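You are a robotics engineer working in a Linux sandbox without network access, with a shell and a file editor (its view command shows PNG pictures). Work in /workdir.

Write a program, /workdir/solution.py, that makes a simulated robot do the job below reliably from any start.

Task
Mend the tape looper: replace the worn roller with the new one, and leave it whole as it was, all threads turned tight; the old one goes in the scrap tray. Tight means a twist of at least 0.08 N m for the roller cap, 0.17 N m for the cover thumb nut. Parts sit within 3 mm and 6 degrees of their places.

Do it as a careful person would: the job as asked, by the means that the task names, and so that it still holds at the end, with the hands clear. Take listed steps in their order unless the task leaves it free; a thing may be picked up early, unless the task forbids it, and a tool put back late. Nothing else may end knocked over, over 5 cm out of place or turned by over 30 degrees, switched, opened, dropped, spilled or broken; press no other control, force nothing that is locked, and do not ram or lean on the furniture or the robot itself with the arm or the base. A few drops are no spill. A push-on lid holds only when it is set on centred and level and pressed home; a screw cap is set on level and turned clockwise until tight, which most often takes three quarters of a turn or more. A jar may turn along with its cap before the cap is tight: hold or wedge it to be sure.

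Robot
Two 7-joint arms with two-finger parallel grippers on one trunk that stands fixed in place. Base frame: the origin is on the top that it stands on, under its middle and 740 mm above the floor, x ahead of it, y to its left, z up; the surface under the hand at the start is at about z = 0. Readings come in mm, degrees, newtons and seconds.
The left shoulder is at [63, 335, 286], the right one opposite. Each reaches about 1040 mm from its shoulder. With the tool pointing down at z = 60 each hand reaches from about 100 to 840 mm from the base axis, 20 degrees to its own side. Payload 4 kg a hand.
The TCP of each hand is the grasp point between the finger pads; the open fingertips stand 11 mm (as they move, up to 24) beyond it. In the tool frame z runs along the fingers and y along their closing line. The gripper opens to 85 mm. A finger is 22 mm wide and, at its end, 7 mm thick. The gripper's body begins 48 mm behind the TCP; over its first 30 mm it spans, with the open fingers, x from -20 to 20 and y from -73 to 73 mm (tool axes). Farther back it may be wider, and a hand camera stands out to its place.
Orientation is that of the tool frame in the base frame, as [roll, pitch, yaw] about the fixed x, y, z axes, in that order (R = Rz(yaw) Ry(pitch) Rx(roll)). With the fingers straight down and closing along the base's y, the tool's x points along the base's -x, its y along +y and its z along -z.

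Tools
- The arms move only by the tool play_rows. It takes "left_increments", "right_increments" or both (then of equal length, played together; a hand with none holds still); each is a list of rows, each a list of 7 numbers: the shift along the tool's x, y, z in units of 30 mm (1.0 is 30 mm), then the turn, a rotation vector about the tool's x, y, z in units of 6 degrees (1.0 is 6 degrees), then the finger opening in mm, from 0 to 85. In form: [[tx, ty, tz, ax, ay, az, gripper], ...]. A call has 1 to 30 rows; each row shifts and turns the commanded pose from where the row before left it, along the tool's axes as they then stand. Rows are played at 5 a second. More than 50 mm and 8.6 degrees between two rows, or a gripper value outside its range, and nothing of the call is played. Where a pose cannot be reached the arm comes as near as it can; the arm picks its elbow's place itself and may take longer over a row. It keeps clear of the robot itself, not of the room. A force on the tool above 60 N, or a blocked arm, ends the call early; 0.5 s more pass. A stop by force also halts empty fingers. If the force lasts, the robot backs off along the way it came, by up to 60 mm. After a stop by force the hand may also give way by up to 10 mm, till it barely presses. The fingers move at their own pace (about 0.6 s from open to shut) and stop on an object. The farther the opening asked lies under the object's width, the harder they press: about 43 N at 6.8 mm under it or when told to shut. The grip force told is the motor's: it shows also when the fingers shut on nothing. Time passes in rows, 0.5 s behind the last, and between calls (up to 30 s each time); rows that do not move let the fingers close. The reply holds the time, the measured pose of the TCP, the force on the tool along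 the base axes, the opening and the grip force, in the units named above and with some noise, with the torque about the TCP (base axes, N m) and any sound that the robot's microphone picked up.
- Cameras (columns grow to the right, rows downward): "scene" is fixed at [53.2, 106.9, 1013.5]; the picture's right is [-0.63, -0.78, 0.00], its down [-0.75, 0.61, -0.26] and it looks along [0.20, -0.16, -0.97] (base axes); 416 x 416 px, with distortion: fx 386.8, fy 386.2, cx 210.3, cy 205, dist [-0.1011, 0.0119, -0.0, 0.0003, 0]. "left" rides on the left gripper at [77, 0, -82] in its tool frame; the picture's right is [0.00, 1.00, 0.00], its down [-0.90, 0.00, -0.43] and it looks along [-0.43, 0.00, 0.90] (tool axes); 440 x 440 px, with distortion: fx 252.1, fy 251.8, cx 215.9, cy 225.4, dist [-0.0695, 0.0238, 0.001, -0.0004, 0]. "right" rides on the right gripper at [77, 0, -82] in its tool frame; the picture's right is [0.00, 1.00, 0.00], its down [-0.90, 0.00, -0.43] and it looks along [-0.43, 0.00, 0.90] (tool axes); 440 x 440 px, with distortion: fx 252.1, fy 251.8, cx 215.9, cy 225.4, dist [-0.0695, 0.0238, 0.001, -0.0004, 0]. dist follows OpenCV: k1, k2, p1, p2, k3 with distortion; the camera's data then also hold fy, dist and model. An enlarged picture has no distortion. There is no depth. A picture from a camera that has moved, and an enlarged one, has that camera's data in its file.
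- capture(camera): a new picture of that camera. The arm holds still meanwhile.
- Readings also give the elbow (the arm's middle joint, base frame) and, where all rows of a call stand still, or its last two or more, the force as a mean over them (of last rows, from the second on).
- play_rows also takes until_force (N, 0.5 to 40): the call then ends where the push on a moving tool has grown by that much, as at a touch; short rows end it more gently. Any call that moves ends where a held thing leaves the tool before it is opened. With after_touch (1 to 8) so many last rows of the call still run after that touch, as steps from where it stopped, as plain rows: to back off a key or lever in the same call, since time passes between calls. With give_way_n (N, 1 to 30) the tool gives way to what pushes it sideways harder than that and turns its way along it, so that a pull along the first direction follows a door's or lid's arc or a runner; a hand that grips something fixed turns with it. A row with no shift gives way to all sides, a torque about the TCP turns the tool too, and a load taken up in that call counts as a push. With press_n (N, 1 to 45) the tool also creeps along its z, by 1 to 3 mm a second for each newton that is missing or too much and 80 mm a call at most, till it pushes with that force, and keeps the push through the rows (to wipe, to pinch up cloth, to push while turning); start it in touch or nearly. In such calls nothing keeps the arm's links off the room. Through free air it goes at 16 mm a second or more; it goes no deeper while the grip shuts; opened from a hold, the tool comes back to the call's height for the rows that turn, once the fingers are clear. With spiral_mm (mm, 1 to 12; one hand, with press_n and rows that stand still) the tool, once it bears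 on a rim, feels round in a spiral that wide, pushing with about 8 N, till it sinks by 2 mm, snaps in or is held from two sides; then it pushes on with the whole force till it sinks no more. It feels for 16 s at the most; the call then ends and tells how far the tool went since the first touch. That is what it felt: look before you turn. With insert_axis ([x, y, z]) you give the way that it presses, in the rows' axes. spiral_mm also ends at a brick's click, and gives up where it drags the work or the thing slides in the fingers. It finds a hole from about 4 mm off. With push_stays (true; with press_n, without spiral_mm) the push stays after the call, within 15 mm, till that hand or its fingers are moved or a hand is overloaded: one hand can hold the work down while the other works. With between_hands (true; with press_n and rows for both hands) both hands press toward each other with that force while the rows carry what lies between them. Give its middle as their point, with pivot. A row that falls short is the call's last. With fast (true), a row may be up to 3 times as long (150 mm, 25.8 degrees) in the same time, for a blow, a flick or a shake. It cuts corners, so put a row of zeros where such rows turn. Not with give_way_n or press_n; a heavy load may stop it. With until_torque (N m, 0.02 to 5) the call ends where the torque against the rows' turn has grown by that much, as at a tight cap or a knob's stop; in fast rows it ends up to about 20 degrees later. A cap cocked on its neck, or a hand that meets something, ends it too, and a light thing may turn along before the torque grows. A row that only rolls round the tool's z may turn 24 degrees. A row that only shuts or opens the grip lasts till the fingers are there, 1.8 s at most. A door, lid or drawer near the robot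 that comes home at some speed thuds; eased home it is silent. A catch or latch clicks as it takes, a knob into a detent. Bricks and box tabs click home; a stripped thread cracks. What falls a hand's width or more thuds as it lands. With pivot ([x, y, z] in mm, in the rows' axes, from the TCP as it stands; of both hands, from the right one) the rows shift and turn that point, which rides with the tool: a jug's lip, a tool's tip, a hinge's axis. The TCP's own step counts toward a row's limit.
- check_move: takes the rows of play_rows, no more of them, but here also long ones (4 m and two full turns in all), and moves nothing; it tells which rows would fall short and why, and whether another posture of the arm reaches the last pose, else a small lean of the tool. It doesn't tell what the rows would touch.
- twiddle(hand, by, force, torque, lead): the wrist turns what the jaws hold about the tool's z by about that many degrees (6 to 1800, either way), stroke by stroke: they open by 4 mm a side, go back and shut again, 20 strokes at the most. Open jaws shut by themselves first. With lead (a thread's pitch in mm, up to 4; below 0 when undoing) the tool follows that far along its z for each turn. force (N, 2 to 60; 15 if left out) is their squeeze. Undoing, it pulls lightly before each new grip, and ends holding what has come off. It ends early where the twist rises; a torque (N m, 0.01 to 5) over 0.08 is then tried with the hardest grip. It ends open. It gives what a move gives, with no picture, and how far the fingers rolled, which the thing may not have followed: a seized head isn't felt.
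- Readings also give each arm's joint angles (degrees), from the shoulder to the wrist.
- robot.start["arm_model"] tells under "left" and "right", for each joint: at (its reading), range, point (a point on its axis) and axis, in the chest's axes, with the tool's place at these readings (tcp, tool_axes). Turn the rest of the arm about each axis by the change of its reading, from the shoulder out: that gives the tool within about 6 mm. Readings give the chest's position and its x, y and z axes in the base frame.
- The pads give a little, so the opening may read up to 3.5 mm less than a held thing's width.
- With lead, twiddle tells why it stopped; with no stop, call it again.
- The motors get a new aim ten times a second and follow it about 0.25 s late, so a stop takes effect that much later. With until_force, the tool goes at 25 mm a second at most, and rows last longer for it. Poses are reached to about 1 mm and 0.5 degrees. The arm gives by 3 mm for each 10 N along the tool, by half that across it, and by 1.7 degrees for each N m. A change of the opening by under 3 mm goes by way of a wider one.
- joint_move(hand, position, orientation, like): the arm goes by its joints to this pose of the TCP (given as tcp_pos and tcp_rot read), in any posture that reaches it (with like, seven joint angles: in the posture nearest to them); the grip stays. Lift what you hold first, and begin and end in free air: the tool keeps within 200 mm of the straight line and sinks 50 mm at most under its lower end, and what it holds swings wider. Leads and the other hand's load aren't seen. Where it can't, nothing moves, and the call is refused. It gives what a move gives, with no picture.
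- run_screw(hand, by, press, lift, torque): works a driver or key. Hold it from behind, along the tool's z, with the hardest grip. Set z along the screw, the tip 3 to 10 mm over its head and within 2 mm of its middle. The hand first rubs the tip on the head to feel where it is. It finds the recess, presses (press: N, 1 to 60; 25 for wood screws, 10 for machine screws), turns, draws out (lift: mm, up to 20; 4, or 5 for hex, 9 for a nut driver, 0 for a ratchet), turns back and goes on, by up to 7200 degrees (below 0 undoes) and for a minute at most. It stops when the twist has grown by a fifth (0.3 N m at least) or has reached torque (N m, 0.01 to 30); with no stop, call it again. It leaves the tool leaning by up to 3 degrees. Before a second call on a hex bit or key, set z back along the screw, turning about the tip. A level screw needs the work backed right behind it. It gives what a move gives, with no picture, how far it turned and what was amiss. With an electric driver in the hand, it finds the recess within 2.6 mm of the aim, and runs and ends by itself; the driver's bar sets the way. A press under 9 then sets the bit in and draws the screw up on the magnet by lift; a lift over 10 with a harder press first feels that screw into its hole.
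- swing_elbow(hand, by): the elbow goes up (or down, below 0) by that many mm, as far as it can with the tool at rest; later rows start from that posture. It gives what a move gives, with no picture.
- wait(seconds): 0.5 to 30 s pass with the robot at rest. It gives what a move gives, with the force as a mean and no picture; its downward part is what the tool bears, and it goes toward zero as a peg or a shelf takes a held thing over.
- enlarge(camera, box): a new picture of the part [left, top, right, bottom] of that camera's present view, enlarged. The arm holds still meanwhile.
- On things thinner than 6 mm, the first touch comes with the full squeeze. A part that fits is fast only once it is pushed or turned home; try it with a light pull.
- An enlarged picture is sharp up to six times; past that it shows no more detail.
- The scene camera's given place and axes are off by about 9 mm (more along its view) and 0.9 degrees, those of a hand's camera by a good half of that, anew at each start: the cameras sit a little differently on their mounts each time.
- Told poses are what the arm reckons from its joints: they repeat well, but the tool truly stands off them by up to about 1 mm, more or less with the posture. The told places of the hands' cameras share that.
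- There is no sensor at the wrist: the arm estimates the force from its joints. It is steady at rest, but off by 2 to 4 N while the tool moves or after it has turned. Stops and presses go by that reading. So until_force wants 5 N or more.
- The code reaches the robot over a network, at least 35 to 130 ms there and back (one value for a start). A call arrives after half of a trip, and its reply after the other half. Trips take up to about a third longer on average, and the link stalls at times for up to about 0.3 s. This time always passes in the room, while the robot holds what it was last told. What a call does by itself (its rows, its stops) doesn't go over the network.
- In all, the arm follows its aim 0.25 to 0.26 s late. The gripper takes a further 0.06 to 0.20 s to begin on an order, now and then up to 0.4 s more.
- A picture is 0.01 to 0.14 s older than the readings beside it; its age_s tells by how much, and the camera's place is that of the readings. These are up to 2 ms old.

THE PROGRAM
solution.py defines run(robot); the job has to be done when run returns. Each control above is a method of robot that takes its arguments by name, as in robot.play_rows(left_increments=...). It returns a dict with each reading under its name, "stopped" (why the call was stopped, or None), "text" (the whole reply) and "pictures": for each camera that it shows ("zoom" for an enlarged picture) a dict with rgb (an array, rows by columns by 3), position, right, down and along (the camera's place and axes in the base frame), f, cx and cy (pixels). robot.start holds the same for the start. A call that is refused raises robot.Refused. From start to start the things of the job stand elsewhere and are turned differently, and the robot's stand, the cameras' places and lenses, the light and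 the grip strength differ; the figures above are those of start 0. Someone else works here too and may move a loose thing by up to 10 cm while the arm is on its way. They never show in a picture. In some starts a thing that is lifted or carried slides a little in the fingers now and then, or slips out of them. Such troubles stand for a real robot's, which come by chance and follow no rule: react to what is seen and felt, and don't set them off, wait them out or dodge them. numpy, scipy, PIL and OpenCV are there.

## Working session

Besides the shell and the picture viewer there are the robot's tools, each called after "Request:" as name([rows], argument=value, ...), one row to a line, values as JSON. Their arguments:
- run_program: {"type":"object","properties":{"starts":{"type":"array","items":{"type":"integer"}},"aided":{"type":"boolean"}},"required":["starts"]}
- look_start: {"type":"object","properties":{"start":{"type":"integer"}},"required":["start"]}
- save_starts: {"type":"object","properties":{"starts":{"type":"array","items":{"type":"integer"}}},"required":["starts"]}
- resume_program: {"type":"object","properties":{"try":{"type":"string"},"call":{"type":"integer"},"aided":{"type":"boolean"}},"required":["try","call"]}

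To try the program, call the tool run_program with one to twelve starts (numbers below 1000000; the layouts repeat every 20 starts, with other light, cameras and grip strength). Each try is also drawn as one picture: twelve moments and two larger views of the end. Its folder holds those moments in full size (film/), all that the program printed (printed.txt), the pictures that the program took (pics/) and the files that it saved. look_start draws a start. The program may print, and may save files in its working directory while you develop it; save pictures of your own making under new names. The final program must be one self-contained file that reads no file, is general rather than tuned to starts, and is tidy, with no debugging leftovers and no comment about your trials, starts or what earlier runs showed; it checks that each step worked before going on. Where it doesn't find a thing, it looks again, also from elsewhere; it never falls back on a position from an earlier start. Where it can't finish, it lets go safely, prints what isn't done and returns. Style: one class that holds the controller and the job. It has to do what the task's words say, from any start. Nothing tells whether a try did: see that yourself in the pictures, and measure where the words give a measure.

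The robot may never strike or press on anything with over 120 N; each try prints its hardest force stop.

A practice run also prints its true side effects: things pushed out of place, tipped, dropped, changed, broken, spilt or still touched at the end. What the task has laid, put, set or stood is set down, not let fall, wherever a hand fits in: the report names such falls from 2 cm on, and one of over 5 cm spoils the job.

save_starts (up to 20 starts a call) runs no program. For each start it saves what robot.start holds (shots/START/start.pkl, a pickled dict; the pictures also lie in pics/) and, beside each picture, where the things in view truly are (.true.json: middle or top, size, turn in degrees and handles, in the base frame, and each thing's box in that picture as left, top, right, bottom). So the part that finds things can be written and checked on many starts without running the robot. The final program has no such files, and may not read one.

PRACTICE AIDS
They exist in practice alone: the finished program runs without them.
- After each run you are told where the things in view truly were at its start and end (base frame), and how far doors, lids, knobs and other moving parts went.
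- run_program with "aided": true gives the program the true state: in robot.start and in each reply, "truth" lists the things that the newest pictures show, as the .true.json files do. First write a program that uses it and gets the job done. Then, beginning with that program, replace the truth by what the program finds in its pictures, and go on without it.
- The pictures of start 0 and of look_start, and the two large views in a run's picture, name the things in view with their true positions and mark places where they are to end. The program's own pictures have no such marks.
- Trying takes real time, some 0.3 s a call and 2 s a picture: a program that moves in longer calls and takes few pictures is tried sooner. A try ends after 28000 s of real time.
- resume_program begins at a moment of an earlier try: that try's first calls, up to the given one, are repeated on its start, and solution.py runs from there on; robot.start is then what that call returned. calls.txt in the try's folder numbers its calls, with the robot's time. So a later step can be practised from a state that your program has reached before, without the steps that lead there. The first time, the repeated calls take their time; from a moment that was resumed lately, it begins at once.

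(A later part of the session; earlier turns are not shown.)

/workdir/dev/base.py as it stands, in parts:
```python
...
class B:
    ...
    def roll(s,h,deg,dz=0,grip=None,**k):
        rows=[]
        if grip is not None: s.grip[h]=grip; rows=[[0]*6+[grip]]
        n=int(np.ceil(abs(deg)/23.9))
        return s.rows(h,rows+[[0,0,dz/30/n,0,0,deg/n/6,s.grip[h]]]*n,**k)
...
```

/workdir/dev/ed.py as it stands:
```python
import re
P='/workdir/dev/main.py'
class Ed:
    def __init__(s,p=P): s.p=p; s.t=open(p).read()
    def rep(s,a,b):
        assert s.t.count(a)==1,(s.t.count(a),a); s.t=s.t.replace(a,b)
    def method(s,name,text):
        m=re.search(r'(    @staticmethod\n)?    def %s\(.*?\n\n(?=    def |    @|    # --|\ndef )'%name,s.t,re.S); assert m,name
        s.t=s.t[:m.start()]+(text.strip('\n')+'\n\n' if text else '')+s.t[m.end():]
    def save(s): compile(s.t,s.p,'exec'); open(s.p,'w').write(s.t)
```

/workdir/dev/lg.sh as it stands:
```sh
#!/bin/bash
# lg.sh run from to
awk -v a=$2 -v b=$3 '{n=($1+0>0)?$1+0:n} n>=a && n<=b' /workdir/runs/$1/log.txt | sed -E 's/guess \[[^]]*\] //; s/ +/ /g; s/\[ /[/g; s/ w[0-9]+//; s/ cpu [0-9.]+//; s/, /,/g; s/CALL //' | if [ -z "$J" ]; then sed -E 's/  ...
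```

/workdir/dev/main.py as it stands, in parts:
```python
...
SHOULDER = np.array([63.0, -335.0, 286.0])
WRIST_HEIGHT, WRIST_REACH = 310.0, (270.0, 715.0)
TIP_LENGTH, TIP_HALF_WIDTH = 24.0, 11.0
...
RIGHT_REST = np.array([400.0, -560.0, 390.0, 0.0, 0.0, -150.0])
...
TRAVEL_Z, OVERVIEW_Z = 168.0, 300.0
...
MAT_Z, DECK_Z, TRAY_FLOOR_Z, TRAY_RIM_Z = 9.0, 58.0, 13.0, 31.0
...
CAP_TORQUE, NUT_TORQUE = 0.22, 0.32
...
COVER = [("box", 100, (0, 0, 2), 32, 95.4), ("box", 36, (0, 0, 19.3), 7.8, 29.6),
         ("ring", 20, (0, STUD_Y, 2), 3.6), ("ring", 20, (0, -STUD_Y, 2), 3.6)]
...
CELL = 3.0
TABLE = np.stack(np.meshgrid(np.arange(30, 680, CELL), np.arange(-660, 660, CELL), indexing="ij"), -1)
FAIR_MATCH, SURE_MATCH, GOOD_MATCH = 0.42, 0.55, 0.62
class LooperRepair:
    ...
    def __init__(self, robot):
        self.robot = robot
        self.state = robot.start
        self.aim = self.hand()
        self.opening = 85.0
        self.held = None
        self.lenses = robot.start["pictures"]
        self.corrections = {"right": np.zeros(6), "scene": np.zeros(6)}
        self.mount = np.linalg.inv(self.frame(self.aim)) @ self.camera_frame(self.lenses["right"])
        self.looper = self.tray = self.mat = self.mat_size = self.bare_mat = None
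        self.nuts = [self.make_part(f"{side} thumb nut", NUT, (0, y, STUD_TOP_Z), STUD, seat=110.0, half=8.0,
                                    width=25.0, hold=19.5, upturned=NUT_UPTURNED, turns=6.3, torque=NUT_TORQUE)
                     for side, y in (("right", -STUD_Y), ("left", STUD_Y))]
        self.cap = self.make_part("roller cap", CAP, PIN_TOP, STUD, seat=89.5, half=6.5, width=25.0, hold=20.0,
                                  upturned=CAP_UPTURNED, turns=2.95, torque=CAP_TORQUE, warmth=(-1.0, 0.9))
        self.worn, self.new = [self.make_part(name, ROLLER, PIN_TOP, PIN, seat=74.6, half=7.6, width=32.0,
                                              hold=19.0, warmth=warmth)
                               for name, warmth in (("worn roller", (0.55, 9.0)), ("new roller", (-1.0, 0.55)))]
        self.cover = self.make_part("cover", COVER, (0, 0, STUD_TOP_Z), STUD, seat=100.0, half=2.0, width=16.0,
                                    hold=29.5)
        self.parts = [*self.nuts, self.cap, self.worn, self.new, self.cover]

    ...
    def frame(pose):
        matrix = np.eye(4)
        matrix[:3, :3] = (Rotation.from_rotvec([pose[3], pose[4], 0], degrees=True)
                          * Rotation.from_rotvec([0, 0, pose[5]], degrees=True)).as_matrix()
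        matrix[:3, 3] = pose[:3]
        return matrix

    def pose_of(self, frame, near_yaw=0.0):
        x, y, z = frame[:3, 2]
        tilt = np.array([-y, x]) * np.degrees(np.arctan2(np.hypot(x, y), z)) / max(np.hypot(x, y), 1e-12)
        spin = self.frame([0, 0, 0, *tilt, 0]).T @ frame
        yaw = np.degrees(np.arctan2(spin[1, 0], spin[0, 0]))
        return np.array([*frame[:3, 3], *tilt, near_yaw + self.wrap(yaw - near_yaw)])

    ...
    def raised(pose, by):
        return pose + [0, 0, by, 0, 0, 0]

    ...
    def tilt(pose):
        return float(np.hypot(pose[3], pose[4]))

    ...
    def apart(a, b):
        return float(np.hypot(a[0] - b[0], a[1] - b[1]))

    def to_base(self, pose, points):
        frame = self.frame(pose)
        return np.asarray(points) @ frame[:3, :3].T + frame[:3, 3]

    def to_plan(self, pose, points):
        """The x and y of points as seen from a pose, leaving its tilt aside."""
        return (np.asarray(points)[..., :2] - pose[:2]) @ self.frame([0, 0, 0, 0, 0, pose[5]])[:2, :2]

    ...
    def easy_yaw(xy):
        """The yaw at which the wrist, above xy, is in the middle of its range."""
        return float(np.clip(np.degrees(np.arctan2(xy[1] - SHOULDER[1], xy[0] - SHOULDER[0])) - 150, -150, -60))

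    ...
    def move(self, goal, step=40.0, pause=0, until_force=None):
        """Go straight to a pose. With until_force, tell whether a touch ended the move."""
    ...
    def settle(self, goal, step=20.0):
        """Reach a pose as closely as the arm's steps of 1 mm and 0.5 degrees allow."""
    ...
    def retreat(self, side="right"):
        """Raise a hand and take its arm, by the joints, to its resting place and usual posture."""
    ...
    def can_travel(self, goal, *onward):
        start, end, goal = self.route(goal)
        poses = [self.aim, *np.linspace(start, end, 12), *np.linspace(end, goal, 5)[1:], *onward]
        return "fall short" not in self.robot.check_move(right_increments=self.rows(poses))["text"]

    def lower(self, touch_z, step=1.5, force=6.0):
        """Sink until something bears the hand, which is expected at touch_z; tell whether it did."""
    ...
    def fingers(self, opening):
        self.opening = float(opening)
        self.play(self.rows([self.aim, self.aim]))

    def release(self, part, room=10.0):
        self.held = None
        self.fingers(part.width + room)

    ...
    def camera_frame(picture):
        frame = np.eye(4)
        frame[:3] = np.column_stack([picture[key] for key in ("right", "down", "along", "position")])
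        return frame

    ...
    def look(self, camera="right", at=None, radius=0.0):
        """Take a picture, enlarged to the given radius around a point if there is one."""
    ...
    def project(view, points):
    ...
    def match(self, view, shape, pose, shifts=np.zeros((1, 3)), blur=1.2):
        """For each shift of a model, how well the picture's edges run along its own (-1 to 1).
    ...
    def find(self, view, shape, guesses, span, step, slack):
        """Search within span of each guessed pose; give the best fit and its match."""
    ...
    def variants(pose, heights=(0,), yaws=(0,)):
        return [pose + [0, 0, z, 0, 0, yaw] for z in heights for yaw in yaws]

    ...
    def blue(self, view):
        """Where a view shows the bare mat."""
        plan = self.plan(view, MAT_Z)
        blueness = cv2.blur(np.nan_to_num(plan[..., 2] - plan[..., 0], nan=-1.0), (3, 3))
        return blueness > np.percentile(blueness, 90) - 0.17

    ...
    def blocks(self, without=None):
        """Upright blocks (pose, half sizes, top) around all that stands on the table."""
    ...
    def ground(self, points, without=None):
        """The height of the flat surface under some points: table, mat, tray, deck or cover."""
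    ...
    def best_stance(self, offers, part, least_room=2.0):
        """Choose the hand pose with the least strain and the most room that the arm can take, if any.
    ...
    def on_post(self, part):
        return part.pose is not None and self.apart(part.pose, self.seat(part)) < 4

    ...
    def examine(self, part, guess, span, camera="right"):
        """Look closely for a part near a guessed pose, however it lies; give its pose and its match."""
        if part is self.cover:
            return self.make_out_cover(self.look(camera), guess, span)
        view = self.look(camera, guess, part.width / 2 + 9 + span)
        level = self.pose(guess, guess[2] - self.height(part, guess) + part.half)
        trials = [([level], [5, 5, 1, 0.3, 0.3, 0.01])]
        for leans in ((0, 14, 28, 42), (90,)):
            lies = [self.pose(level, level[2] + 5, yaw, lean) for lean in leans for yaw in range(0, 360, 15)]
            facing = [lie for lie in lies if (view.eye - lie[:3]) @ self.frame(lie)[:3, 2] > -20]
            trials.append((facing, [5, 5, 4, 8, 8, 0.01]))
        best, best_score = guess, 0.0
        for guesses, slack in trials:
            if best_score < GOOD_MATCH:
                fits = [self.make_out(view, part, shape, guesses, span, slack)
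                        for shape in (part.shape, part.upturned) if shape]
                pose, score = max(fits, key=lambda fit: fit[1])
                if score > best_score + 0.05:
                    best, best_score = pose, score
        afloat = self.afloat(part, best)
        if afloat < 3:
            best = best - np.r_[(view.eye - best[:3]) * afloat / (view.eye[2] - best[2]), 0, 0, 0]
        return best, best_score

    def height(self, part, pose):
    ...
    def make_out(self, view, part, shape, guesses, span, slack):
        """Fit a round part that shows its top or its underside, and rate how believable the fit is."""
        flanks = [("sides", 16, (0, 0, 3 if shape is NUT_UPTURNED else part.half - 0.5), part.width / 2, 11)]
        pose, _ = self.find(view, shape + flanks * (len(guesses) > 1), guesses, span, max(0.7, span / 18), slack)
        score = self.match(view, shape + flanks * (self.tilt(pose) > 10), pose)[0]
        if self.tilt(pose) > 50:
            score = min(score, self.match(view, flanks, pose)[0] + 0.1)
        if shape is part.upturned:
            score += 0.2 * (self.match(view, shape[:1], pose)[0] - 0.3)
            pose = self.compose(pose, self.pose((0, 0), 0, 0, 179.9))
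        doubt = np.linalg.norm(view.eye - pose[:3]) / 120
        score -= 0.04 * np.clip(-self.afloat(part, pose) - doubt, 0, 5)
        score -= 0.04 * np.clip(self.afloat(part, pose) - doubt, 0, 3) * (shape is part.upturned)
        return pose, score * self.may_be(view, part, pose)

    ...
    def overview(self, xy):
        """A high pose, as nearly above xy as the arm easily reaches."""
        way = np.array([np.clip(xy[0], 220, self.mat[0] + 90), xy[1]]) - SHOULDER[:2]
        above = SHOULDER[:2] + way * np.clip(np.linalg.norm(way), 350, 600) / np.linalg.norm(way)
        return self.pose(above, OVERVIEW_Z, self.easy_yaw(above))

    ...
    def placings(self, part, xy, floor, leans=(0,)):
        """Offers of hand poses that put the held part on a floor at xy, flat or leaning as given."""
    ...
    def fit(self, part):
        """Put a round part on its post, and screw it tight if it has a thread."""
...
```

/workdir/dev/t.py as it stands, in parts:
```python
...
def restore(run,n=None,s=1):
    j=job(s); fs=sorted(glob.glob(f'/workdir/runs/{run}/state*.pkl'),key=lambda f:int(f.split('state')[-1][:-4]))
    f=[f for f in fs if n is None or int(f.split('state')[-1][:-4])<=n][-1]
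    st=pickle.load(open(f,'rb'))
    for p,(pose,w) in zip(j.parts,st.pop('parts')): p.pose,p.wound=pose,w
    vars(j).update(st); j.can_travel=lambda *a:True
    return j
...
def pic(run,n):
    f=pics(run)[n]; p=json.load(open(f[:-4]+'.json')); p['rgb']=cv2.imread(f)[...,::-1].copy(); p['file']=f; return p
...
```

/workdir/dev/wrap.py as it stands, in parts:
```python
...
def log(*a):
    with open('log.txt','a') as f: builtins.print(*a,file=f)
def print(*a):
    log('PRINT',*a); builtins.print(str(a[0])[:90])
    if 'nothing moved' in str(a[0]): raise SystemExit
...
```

```bash
cd /workdir && python3 - <<'E'
import sys; sys.path.insert(0,'dev')
from ed import Ed
e=Ed()
e.rep("turns=6.3, torque=NUT_TORQUE)","turns=6.3, torque=NUT_TORQUE,\n                                    warmth=(0.2, 9.0))")
e.rep("warmth=(-1.0, 0.9))","warmth=(-1.0, 0.5))")
e.rep('''        trials = [([level], [5, 5, 1, 0.3, 0.3, 0.01])]
        for leans in ((0, 14, 28, 42), (90,)):
            lies = [self.pose(level, level[2] + 5, yaw, lean) for lean in leans for yaw in range(0, 360, 15)]
            facing = [lie for lie in lies if (view.eye - lie[:3]) @ self.frame(lie)[:3, 2] > -20]
            trials.append((facing, [5, 5, 4, 8, 8, 0.01]))
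        best, best_score = guess, 0.0
        for guesses, slack in trials:
            if best_score < GOOD_MATCH:
                fits = [self.make_out(view, part, shape, guesses, span, slack)
                        for shape in (part.shape, part.upturned) if shape]
                pose, score = max(fits, key=lambda fit: fit[1])
                if score > best_score + 0.05:
                    best, best_score = pose, score
        afloat = self.afloat(part, best)
        if afloat < 3:
            best = best - np.r_[(view.eye - best[:3]) * afloat / (view.eye[2] - best[2]), 0, 0, 0]
        return best, best_score
''','''        shapes = [shape for shape in (part.shape, part.upturned) if shape]
        fits = [self.make_out(view, part, shape, [level], span, [5, 5, 1, 0.3, 0.3, 0.01]) for shape in shapes]
        if all(score < GOOD_MATCH for _, score in fits):
            for shape, leans in product(shapes, ((0, 14, 28, 42), (90,))):
                lies = [self.pose(level, level[2] + 5, yaw, lean) for lean in leans for yaw in range(0, 360, 15)]
                facing = [lie for lie in lies if (view.eye - lie[:3]) @ self.frame(lie)[:3, 2] > -20]
                fits.append(self.make_out(view, part, shape, facing, span, [5, 5, 4, 8, 8, 0.01]))
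        pose, score = max(fits, key=lambda fit: fit[1])
        afloat = self.afloat(part, pose)
        if afloat < 4.5:
            pose = pose - np.r_[(view.eye - pose[:3]) * afloat / (view.eye[2] - pose[2]), 0, 0, 0]
        return pose, score
''')
e.rep('''        if self.tilt(pose) > 50:
            score = min(score, self.match(view, flanks, pose)[0] + 0.1)
''','''        if self.tilt(pose) > 50:
            score = min(score, self.match(view, flanks, pose)[0] + 0.1)
        elif len(guesses) > 1:
            score -= 0.07
''')
e.method('spots','''
    def spots(self, part, camera):
        """Poses at which a camera shows something that may be the part, the likeliest first."""
        view = self.look(camera)
        if part is self.cover:
            levels = [z + part.half - part.pose[2] for z in (MAT_Z, DECK_Z, 105)]
            guesses = self.variants(self.pose(part.pose, part.pose[2], part.pose[5]), levels, range(-88, 90, 4))
            return [self.find(view, COVER, guesses, 132, 4, [20, 20, 6, 6, 6, 5])[0]]
        places = np.dstack([TABLE, self.ground(TABLE) + part.half])
        plan = ndimage.convolve(self.plan(view, places[..., 2] + 4), np.full((3, 3, 1), 1 / 9))
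        around = np.exp(2j * np.pi * np.arange(12) / 12) * (part.width / 2 + 11) / CELL
        contrasts = [np.linalg.norm(plan - np.roll(plan, (round(z.real), round(z.imag)), (0, 1)), axis=2)
                     for z in around]
        contrast = np.sort(np.nan_to_num(contrasts), axis=0)[2]
        free = (contrast > 0) & (self.to_plan(self.mat, TABLE)[..., 0] < self.mat_size[0] + 20) & (TABLE[..., 0] > 60)
        if camera == "right":
            fingertips = self.project(view, self.to_base(self.aim, [-TIP_HALF_WIDTH, 0, -TIP_LENGTH]))
            free &= self.project(view, places)[..., 1] < fingertips[1] - 12
        for pose, size, _ in self.blocks(part):
            if 0 < min(size) < 25:
                free &= (np.abs(self.to_plan(pose, TABLE)) > size).any(-1)
        rim = [("ring", 24, (0, 0, part.half - 1), part.width / 2)]
        merit = np.zeros(free.shape)
        merit[free] = np.minimum(contrast[free], 0.4) + self.match(view, rim, self.mat, places[free] - self.mat[:3])
        if part.pose is not None:
            merit -= np.linalg.norm(TABLE - part.pose[:2], axis=2) / 2000
        cells = np.argwhere((merit == ndimage.maximum_filter(merit, 11)) & (merit > 0.4))
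        cells = sorted(map(tuple, cells), key=lambda cell: -merit[cell])[:5]
        self.merits=[merit[c] for c in cells]
        return [self.pose(places[cell], places[cell][2]) for cell in cells]
''')
e.save()
E
cat > dev/t_spots.py <<'E'
from t import *
import re
for run,first,k,true in (('012_start7',298,2,(236,-23,66)),('012_start15',453,2,(267,52,66)),('012_start9',103,0,(236,-279,20)),('012_start18',212,1,(298,6,72)),('012_start8',532,1,(152,112,8)),('011_start16',460,1,(234,118,17)),('011_start8',24,4,(170,-157,15)),('012_start18',22,4,(148,-244,17))):
    ns=[int(n) for n in re.findall(r'(\d+) SPOTS',open(f'/workdir/runs/{run}/log.txt').read()) if first<=int(n)<first+70]
    for n in ns:
        j=restore(run,n); p=pic(run,n); cam='scene' if 'scene' in p['file'] else 'right'; v=j.view(p,j.corrections[cam]); j.look=lambda c:v
        j.aim=j.pose_of(j.camera_frame(p)@np.linalg.inv(j.mount)); t=time.process_time()
        sp=j.spots(j.parts[k],cam); px=j.project(v,np.array(true,float)).round()
        print(run,n,cam,px,' '.join('%.2f%s'%(m,'*' if j.apart(s,true)<14 else '') for s,m in zip(sp,j.merits)),'cpu %.1f'%(time.process_time()-t))
E
python3 dev/t_spots.py
```

```text
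012_start7 298 right [136. 174.] 0.85* 0.79 0.74 0.68 0.59 cpu 0.1
012_start7 317 scene [185. 223.] 1.04 0.80* 0.74 0.71 0.66 cpu 0.2
012_start7 326 right [ 50. 131.] 0.76 0.73* 0.69 0.68 0.66 cpu 0.1
012_start7 340 right [175. 180.] 0.83* 0.74 0.73 0.64 0.56 cpu 0.1
012_start7 349 right [170. 294.] 0.64 0.62 0.58 0.57 0.50 cpu 0.1
012_start7 363 right [-152.  125.] 0.69 0.52 0.51 0.46 0.44 cpu 0.1
012_start15 453 right [213. 101.] 1.08* 0.69 0.68 0.51 0.48 cpu 0.1
012_start15 474 right [214. 101.] 1.09* 0.69 0.64 0.58 0.51 cpu 0.1
012_start15 483 scene [166. 264.] 1.06* 0.71 0.66 0.65 0.65 cpu 0.2
012_start15 492 right [-71.  69.] 0.69 0.65 0.57 0.56 0.56 cpu 0.1
012_start15 506 right [125.  82.] 1.12 0.72 0.57 0.56 0.54 cpu 0.1
012_start15 520 right [165. 224.] 0.99* 0.68 0.63 0.63 0.62 cpu 0.1
012_start9 103 right [198. 277.] 0.73 0.65 0.64 0.61 0.60 cpu 0.1
012_start9 127 scene [277. 247.] 0.89* 0.73 0.68 0.66 0.62 cpu 0.2
012_start9 136 right [177. 260.] 0.84 0.76 0.67 0.61 0.60 cpu 0.1
012_start9 145 right [198. 303.] 0.67 0.62 0.61 0.58 0.51 cpu 0.1
012_start9 165 right [169. 365.] 0.67 0.52 0.48 0.46 0.45 cpu 0.1
012_start18 212 right [242. 128.] 0.99* 0.55 0.51 0.50 0.46 cpu 0.1
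012_start18 221 scene [203. 157.] 0.95* 0.68 0.64 0.63 0.61 cpu 0.2
012_start18 230 right [66. 72.] 1.03* 0.84 0.70 0.60 0.59 cpu 0.1
012_start18 239 right [223. 155.] 1.02* 0.67 0.54 0.51 0.51 cpu 0.1
012_start18 253 right [210. 291.] 0.64 0.62 0.61 0.57 0.54 cpu 0.1
012_start18 265 right [-158.   49.] 0.77 cpu 0.1
012_start18 281 right [242. 128.] 0.96* 0.55 0.51 0.49 0.48 cpu 0.1
012_start8 532 right [153. 179.] 1.14* 0.56 0.56 0.56 0.55 cpu 0.1
011_start16 460 right [184. 163.] 1.23* 0.65 0.61 0.60 0.59 cpu 0.1
011_start8 24 scene [215. 253.] 1.25* 0.81 0.77 0.77 0.74 cpu 0.2
011_start8 33 right [ 85. 201.] 1.06* 0.71 0.70 0.68 0.66 cpu 0.1
011_start8 47 right [131. 245.] 1.20* 0.82 0.79 0.76 0.71 cpu 0.1
011_start8 66 right [131. 314.] 0.70 0.61 0.59 0.59 0.58 cpu 0.1
011_start8 85 right [ -9. 173.] 0.60 0.58 0.54 0.50 0.45 cpu 0.1
012_start18 25 scene [283. 234.] 1.30* 0.85 0.77 0.76 0.75 cpu 0.2
```

```bash
cd /workdir && f(){ J=1 W=400 dev/lg.sh $1 $2 $3 | grep " J " | sed -E 's/ F \[[^]]*\] Tz [-0-9.]+ g [0-9.]+ [0-9.]+//; s/ t [0-9.]+//' | cut -c1-150; }; f 012_start2 20 46; echo; f 012_start2 100 112 | tail -4; echo; grep -n "quarter_turn" runs/012_start1/log.txt | awk '$1+0>0' | sed -n '/^[0-9]*:5[3-9][0-9] /p' | sed -E 's/ +/ /g; s/\[ /[/g; s/ w[0-9]+//; s/, /,/g; s/ Tz [-0-9.]+//; s/CALL .*quarter_turn\///; s/ t [0-9.]+//; s/^[0-9]+://' | cut -c1-190 | head -16
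```

```text
21 survey/calibrate/travel/move [271.9 -105.4 167. 0.1 -0.3 -212.2] J [107,46,100,125,-48,72,-17] 
23 approach/fingers [271.9 -105.4 167. 0.1 -0.2 -212.1] J [107,46,100,125,-48,72,-17] 
24 approach/leads/travel/move [399.8 -560.3 390.7 -0.2 -0.4 -150.2] J [99,-20,115,78,19,92,48] 
34 approach/travel/move [198.5 -259.9 167.8 -12.7 24.8 -153.9] J [156,-26,117,129,18,68,-26] 
35 approach/travel/move [198.8 -260. 79.9 -12.3 25. -154. ] J [167,-40,131,134,31,52,-37] 
37 take_off/fetch/approach/fingers [198.8 -260. 80. -12.3 24.9 -154. ] J [167,-40,131,135,31,52,-37] 
39 take_off/fetch/approach/travel/move [199.2 -259.9 168. -12.3 24.6 -153.9] J [155,-25,118,129,17,68,-25] 
40 take_off/fetch/approach/travel/move [271.3 -105. 171.5 -0.1 -0.2 -105.3] J [167,-26,104,124,33,54,-8] 
42 take_off/fetch/fingers [271.3 -104.9 171.4 -0.1 -0.2 -105.3] J [167,-26,104,124,33,54,-8] 
43 take_off/fetch/unscrew/stroke/descend/settle/move [271.8 -105.6 151.7 -0.1 0.1 -217. ] J [174,-24,116,126,30,47,-114] 
44 take_off/fetch/unscrew/stroke/descend/settle/move [269.6 -105.1 151.5 -0.1 0.1 -216.9] J [174,-24,116,126,30,47,-114] 
45 take_off/fetch/unscrew/stroke/descend/move until_force=9 [269.6 -105.2 129.7 -0.1 0.1 -216.9] J [175,-29,115,128,38,46,-123] 
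46 take_off/fetch/unscrew/stroke/descend/settle/move [269.7 -105.2 129.8 -0.1 0.1 -216.9] J [175,-29,115,128,38,46,-123] 


570 move [383.7 -290.3 44. -0.3 -0.2 -112.6] F [-0.7,-0.7,0.0] g 34.0 0.1 J [-2,32,-12,128,18,22,42] hardest press of base,trunk or arm so far: 66 N stops so far: 10
571 move [375.7 -308.2 40.2 51.9 -21.4 -112.1] F [-0.6,-3.1,0.1] g 34.0 0.0 J [-84,77,-56,131,18,17,97] hardest press of base,trunk or arm so far: 66 N stops so far: 10
572 settle/move [376. -308.5 33.5 51.8 -21.3 -112.2] F [-0.3,-3.6,0.1] g 34.0 0.1 J [-83,78,-55,130,18,17,98] hardest press of base,trunk or arm so far: 66 N stops so far: 10
573 settle/move [376. -309.6 33.7 51.8 -21.3 -112.2] F [0.1,-3.5,0.1] g 34.0 0.1 J [-84,78,-55,130,18,17,98] hardest press of base,trunk or arm so far: 66 N stops so far: 10
574 grip/fingers [375.9 -309.5 33.8 51.8 -21.3 -112.2] F [-0.1,-3.2,0.2] g 24.4 35.5 J [-84,78,-55,130,18,17,98] hardest press of base,trunk or arm so far: 66 N stops so far: 10
575 move [375.7 -309.5 53.4 51.8 -21.3 -112.1] F [0.1,-3.0,0.3] g 24.4 36.3 J [-84,76,-57,131,17,18,96] hardest press of base,trunk or arm so far: 66 N stops so far: 10
576 settle/move [387.9 -279.4 51.3 -31.3 12.8 -112.3] F [-1.2,0.3,1.4] g 24.4 35.7 J [27,45,-1,107,26,58,20] hardest press of base,trunk or arm so far: 66 N stops so far: 10
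577 lower/move until_force=6.0 [387.7 -280. 38. -31.8 12.8 -112.4] F [-0.4,-2.0,-0.1] g 24.4 35.7 J [28,47,-1,107,26,57,19] stopped in row 9 (right hand): FORCE hardest press of base,trunk o
578 release/fingers [387.7 -280. 38. -31.7 12.7 -112.3] F [-0.2,-1.8,-1.1] g 34.0 0.0 J [28,47,-1,107,26,57,19] hardest press of base,trunk or arm so far: 66 N stops so far: 10
579 move [387.5 -279.8 44. -31.7 12.7 -112.3] F [-0.6,-1.2,-1.2] g 34.0 0.1 J [28,46,-1,107,26,58,19] hardest press of base,trunk or arm so far: 66 N stops so far: 10
580 move [377.4 -305.8 40. 51.6 -21.5 -111.9] F [1.0,-3.1,-1.9] g 34.0 0.1 J [-85,80,-59,131,31,18,84] hardest press of base,trunk or arm so far: 66 N stops so far: 10
581 settle/move [377.4 -306. 33.5 51.6 -21.3 -111.9] F [0.8,-2.5,-2.8] g 34.0 0.1 J [-84,80,-58,130,32,17,84] hardest press of base,trunk or arm so far: 66 N stops so far: 10
582 settle/move [377.2 -305. 33.5 51.6 -21.3 -111.9] F [-0.7,-3.9,-2.8] g 34.0 0.0 J [-84,80,-58,131,32,17,84] hardest press of base,trunk or arm so far: 66 N stops so far: 10
583 settle/move [377.3 -304.9 33.5 51.6 -21.3 -111.9] F [-0.8,-3.6,-2.7] g 34.0 0.0 J [-84,80,-58,131,32,17,84] hardest press of base,trunk or arm so far: 66 N stops so far: 10
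584 grip/fingers [378.5 -305.1 33.4 51.5 -21. -112.2] F [-0.4,-3.1,-2.8] g 24.4 36.2 J [-84,80,-58,130,31,18,84] hardest press of base,trunk or arm so far: 66 N stops so far: 10
585 move [377.9 -305.1 53.3 51.9 -21.4 -112.1] F [1.3,-2.4,-1.4] g 24.4 36.0 J [-85,78,-60,131,29,19,84] hardest press of base,trunk or arm so far: 66 N stops so far: 10
```

```bash
cd /workdir && python3 - <<'E'
import sys; sys.path.insert(0,'dev')
from ed import Ed
e=Ed()
e.rep("        self.merits=[merit[c] for c in cells]\n","")
e.rep("key=lambda cell: -merit[cell])[:5]","key=lambda cell: -merit[cell])[:4]")
e.rep("(merit > 0.4))","(merit > 0.5))")
e.rep('''WRIST_HEIGHT, WRIST_REACH = 310.0, (270.0, 715.0)
''','''UPPER_ARM, FOREARM, WRIST = 420.0, 310.0, (0.0, 0.0, 310.0)
''')
e.method('route','''
    def route(self, goal):
        """The corners of a way to a pose that passes over everything on the mat and keeps within reach."""
        ways = [[self.raised(pose, max(0.0, height - pose[2])) for pose in (self.aim, goal)]
                for height in (TRAVEL_Z, 215, 260, 305)]
        return [*next((way for way in ways if all(map(self.in_reach, np.linspace(*way, 9)))), ways[0]), goal]

    def glide(self, goal):
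        """Move through free air, in stages where the hand's tilt changes much, keeping the elbow up."""
        for stage in np.linspace(self.aim, goal, 2 + int(self.tilt(goal - self.aim) / 25))[1:]:
            self.move(stage, 25.0 if self.held else 40.0, pause=1)
            sag = self.highest_elbow(stage)[2] - self.state["right_elbow"][2]
            at_ease = stage[2] > 130 and abs(stage[5] - self.easy_yaw(stage)) < 50
            if sag > 60 and (at_ease or self.tilt(stage) > 10):
                self.state = self.robot.swing_elbow(hand="right", by=float(sag) - 10)
''')
e.method('travel','''
    def travel(self, goal):
        if self.apart(self.aim, goal) > 30 and (self.twisted() or not self.can_travel(goal)):
            self.retreat()
        for corner in self.route(goal):
            if np.abs(corner - self.aim).max() > 0.01:
                self.glide(corner)

    def twisted(self):
        """Whether the arm has wound itself up toward the ends of its joints."""
        joints = np.array(self.state["right_joint angles"])
        return np.abs(joints[[0, 2, 4]]).max() > 135 or (joints[1] < 0 and abs(joints[2]) > 60)
''')
e.rep('''        rising = np.linspace(low, self.raised(low, rest[2] - low[2]), 10)
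''','''        rising = np.linspace(low, self.raised(low, rest[2] - low[2]), 2 + int(abs(rest[2] - low[2]) / 30))
''')
e.method('in_reach','''
    def highest_elbow(self, hand):
        """Where the elbow is when it stands as high as a hand pose allows."""
        wrist = self.to_base(hand, WRIST) - SHOULDER
        span = np.linalg.norm(wrist)
        rise = (np.arcsin(wrist[2] / span)
                + np.arccos(min(1.0, (UPPER_ARM ** 2 + span ** 2 - FOREARM ** 2) / (2 * UPPER_ARM * span))))
        return SHOULDER + UPPER_ARM * np.r_[np.cos(rise) * wrist[:2] / np.hypot(*wrist[:2]), np.sin(rise)]

    def in_reach(self, hand):
        """Whether the arm can take a hand pose with its elbow up and its wrist over the table, not bent back."""
        wrist, elbow, axis = self.to_base(hand, WRIST), self.highest_elbow(hand), self.frame(hand)[:3, 2]
        across = np.cross([0, 0, 1], wrist - SHOULDER) / self.apart(wrist, SHOULDER)
        bend = axis @ np.cross(wrist - elbow, across) / FOREARM + 0.6 * abs(axis @ across)
        return (270 < np.linalg.norm(wrist - SHOULDER) < 715 and bend > 0.1
                and wrist[0] > min(130, hand[0] - 5) and wrist[1] > -620)
''')
e.rep('''            self.travel(RIGHT_REST if station is None else self.overview(station))
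''','''            if station is None:
                self.retreat()
            else:
                self.travel(self.overview(station))
''')
e.rep('''            guesses = [part.pose] if with_looper else []
            fits = [self.examine(part, guess, 15, camera) for guess in guesses + self.spots(self.look(camera), part)]
''','''            fits = []
            for guess in ([part.pose] if with_looper else []) + self.spots(part, camera):
                if all(score < GOOD_MATCH for _, score in fits):
                    fits.append(self.examine(part, guess, 12, camera))
''')
e.t=e.t.replace("self.travel(RIGHT_REST)","self.retreat()")
e.method('clear_view','')
e.rep('''        """Find the mat, the looper, the tray and the new roller, and calibrate the cameras."""
        self.retreat()
''','''        """With both arms aside, find the mat, the looper and the tray, and calibrate the cameras."""
        self.retreat("left")
        self.retreat()
''')
e.rep('''        steps = [("move the arms aside", self.clear_view), ("find the looper", self.survey),
                 ("find the new roller", self.approach, self.new)]''','''        steps = [("find the looper", self.survey), ("find the new roller", self.approach, self.new)]''')
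e.method('back_off','''
    def back_off(self):
        """After a setback, free the empty fingers and rise clear of the work."""
        if not self.held:
            self.fingers(min(85.0, self.state["right_opening"] + 6))
        self.aim = self.hand()
        self.rise()

    def rise(self):
        if self.twisted():
            self.retreat()
        else:
            self.glide(self.route(self.aim)[0])
''')
e.method('park','''
    def parking_places(self, free, need, overhang=12):
        """Where something with the half sizes given as need has room on the mat, within easy reach."""
        stretch = np.linalg.norm(TABLE - SHOULDER[:2], axis=2)
        return (ndimage.minimum_filter(free, [2 * int(half / CELL) + 1 for half in need])
                & (np.abs(self.to_plan(self.mat, TABLE)) < self.mat_size - need + [12, overhang]).all(-1)
                & (stretch > 280) & (stretch < 675) & (np.linalg.norm(TABLE - SHOULDER[:2] * [1, -1], axis=2) > 195))

    def park(self, part):
        """Stand the held part on a free piece of the mat, leaving room for the cover if that is still to come."""
        self.rise()
        beside_mat = (np.abs(self.to_plan(self.mat, TABLE)) > self.mat_size - 9).any(-1)
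        free = self.bare_mat | beside_mat
        for pose, size, top in self.blocks(part):
            free &= (np.abs(self.to_plan(pose, TABLE)) > np.add(size, 22 if top > 50 else 6)).any(-1)
        seen_free = free & (self.blue(self.look("scene")) | beside_mat)
        cost = np.linalg.norm(TABLE - self.aim[:2], axis=2)
        cost += 4 * np.maximum(np.abs(np.linalg.norm(TABLE - SHOULDER[:2], axis=2) - 490) - 160, 0)
        needs = [((45, 110), 12), ((38, 102), 40)] if part is self.cover else [((42, 42), 0), ((30, 30), 12)]
        if part is not self.cover and self.on_post(self.cover):
            for_cover = self.parking_places(free, (45, 110))
            spoilt = cv2.boxFilter(1.0 * for_cover, -1, (int(262 / CELL), int(132 / CELL)), normalize=False)
            cost += 500 * (spoilt > 0.85 * for_cover.sum())
        for (need, overhang), area in product(needs, (seen_free, free)):
            places = self.parking_places(area, need, overhang)
            for count in range(10):
                if not places.any():
                    break
                xy = TABLE[places][cost[places].argmin()]
                hand = self.best_stance(self.placings(part, xy, MAT_Z), part, 10.0)
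                if hand is not None:
                    return self.set_down(part, hand)
                places &= np.linalg.norm(TABLE - xy, axis=2) > 30 + 5 * count
        raise RuntimeError(f"there is no room to put the {part.name} down")
''')
e.rep('''        self.move(self.raised(hand, 6))
        self.settle(hand, 3.0)''','''        self.glide(self.raised(hand, 6))
        self.settle(hand, 3.0)''')
e.rep('''        self.settle(self.raised(hand, 14))
        self.lower(hand[2], 2.0)
        self.release(part, 9.0)''','''        self.glide(self.raised(hand, 14))
        self.lower(hand[2], 2.0)
        self.release(part, 9.0)''')
e.save()
E
cat > dev/t_park.py <<'E'
from t import *
rng=np.random.default_rng(0)
for run in sys.argv[1:]:
  for trial in range(2):
    j=restore(run,70); j.blue=lambda v:np.ones(TABLE.shape[:2],bool); j.look=lambda *a:None; j.rise=lambda:None; out=[]
    if trial: j.new.pose[:2]=[j.mat[0]+70,j.mat[1]-250]
    def set_down(part,hand):
        part.pose=j.pose(j.to_base(hand,part.in_hand[:3,3]),9+part.half); out.append('%s(%d,%d)%d'%(part.name[:5],*part.pose[:2],hand[5]))
    j.set_down=set_down
    for part,sl in ((j.nuts[0],0),(j.nuts[1],0),(j.cover,0),(j.cap,0),(j.new,20),(j.cap,179),(j.new,90)):
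        j.aim=j.pose(part.pose,168,-90); j.held=part; part.in_hand=j.frame([0,0,-part.hold,0,sl,90*(part is j.cover)]); t=time.process_time()
        try: j.park(part)
        except RuntimeError as e: out.append('FAIL '+part.name)
        if time.process_time()-t>2: out.append('cpu%d'%(time.process_time()-t))
    print(run[4:],j.looper[:2].round(),*out)
E
python3 dev/t_park.py 012_start{0,2,4,8,18} 011_start10 009_start3; cat /workdir/dev/t_scene2.py | head -30
```

```text
import sys,pickle,json,time; sys.path.insert(0,'/workdir/dev')
from main import *
np.set_printoptions(suppress=True, precision=0, linewidth=200)
for s in range(20):
    st=pickle.load(open(f'/workdir/shots/{s}/start.pkl','rb')); j=LooperRepair(SimpleNamespace(start=st))
    tr={t['name']:np.array(t['centre']) for t in json.load(open(f'/workdir/shots/{s}/pics/000_scene.true.json'))['things'] if 'centre' in t}
    v=j.view(st['pictures']['scene'],np.zeros(6)); t=time.time()
    j.find_mat(v); j.find_looper(v,WHOLE)
    as_seen=j.frame(j.looper); j.looper=j.pose(tr['roller cover'],0,0)
    told=j.camera_frame(v.picture); truly=j.frame(j.looper)@np.linalg.inv(as_seen)@told
    v=j.view(v.picture,j.pose_of(np.linalg.inv(told)@truly)); j.find_mat(v); j.find_tray(v)
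    for p in (*j.nuts,j.cover,j.cap,j.worn): p.pose=j.seat(p)
    sp=j.spots(v,j.new); d=[j.apart(p,tr['new roller']) for p in sp]
    print(s,'rank',int(np.argmin(d)),'%.0f'%min(d),'true',tr['new roller']-np.r_[j.looper[:2],0],'cands',*[p[:2]-j.looper[:2] for p in sp])Traceback (most recent call last):
  File "/workdir/dev/t_park.py", line 11, in <module>
    j.aim=j.pose(part.pose,168,-90); j.held=part; part.in_hand=j.frame([0,0,-part.hold,0,sl,90*(part is j.cover)]); t=time.process_time()
          ~~~~~~^^^^^^^^^^^^^^^^^^^
  File "/workdir/dev/main.py", line 115, in pose
    return np.array([xy[0], xy[1], z, -lean * np.sin(turn), lean * np.cos(turn), yaw])
                     ~~^^^
TypeError: 'NoneType' object is not subscriptable
```

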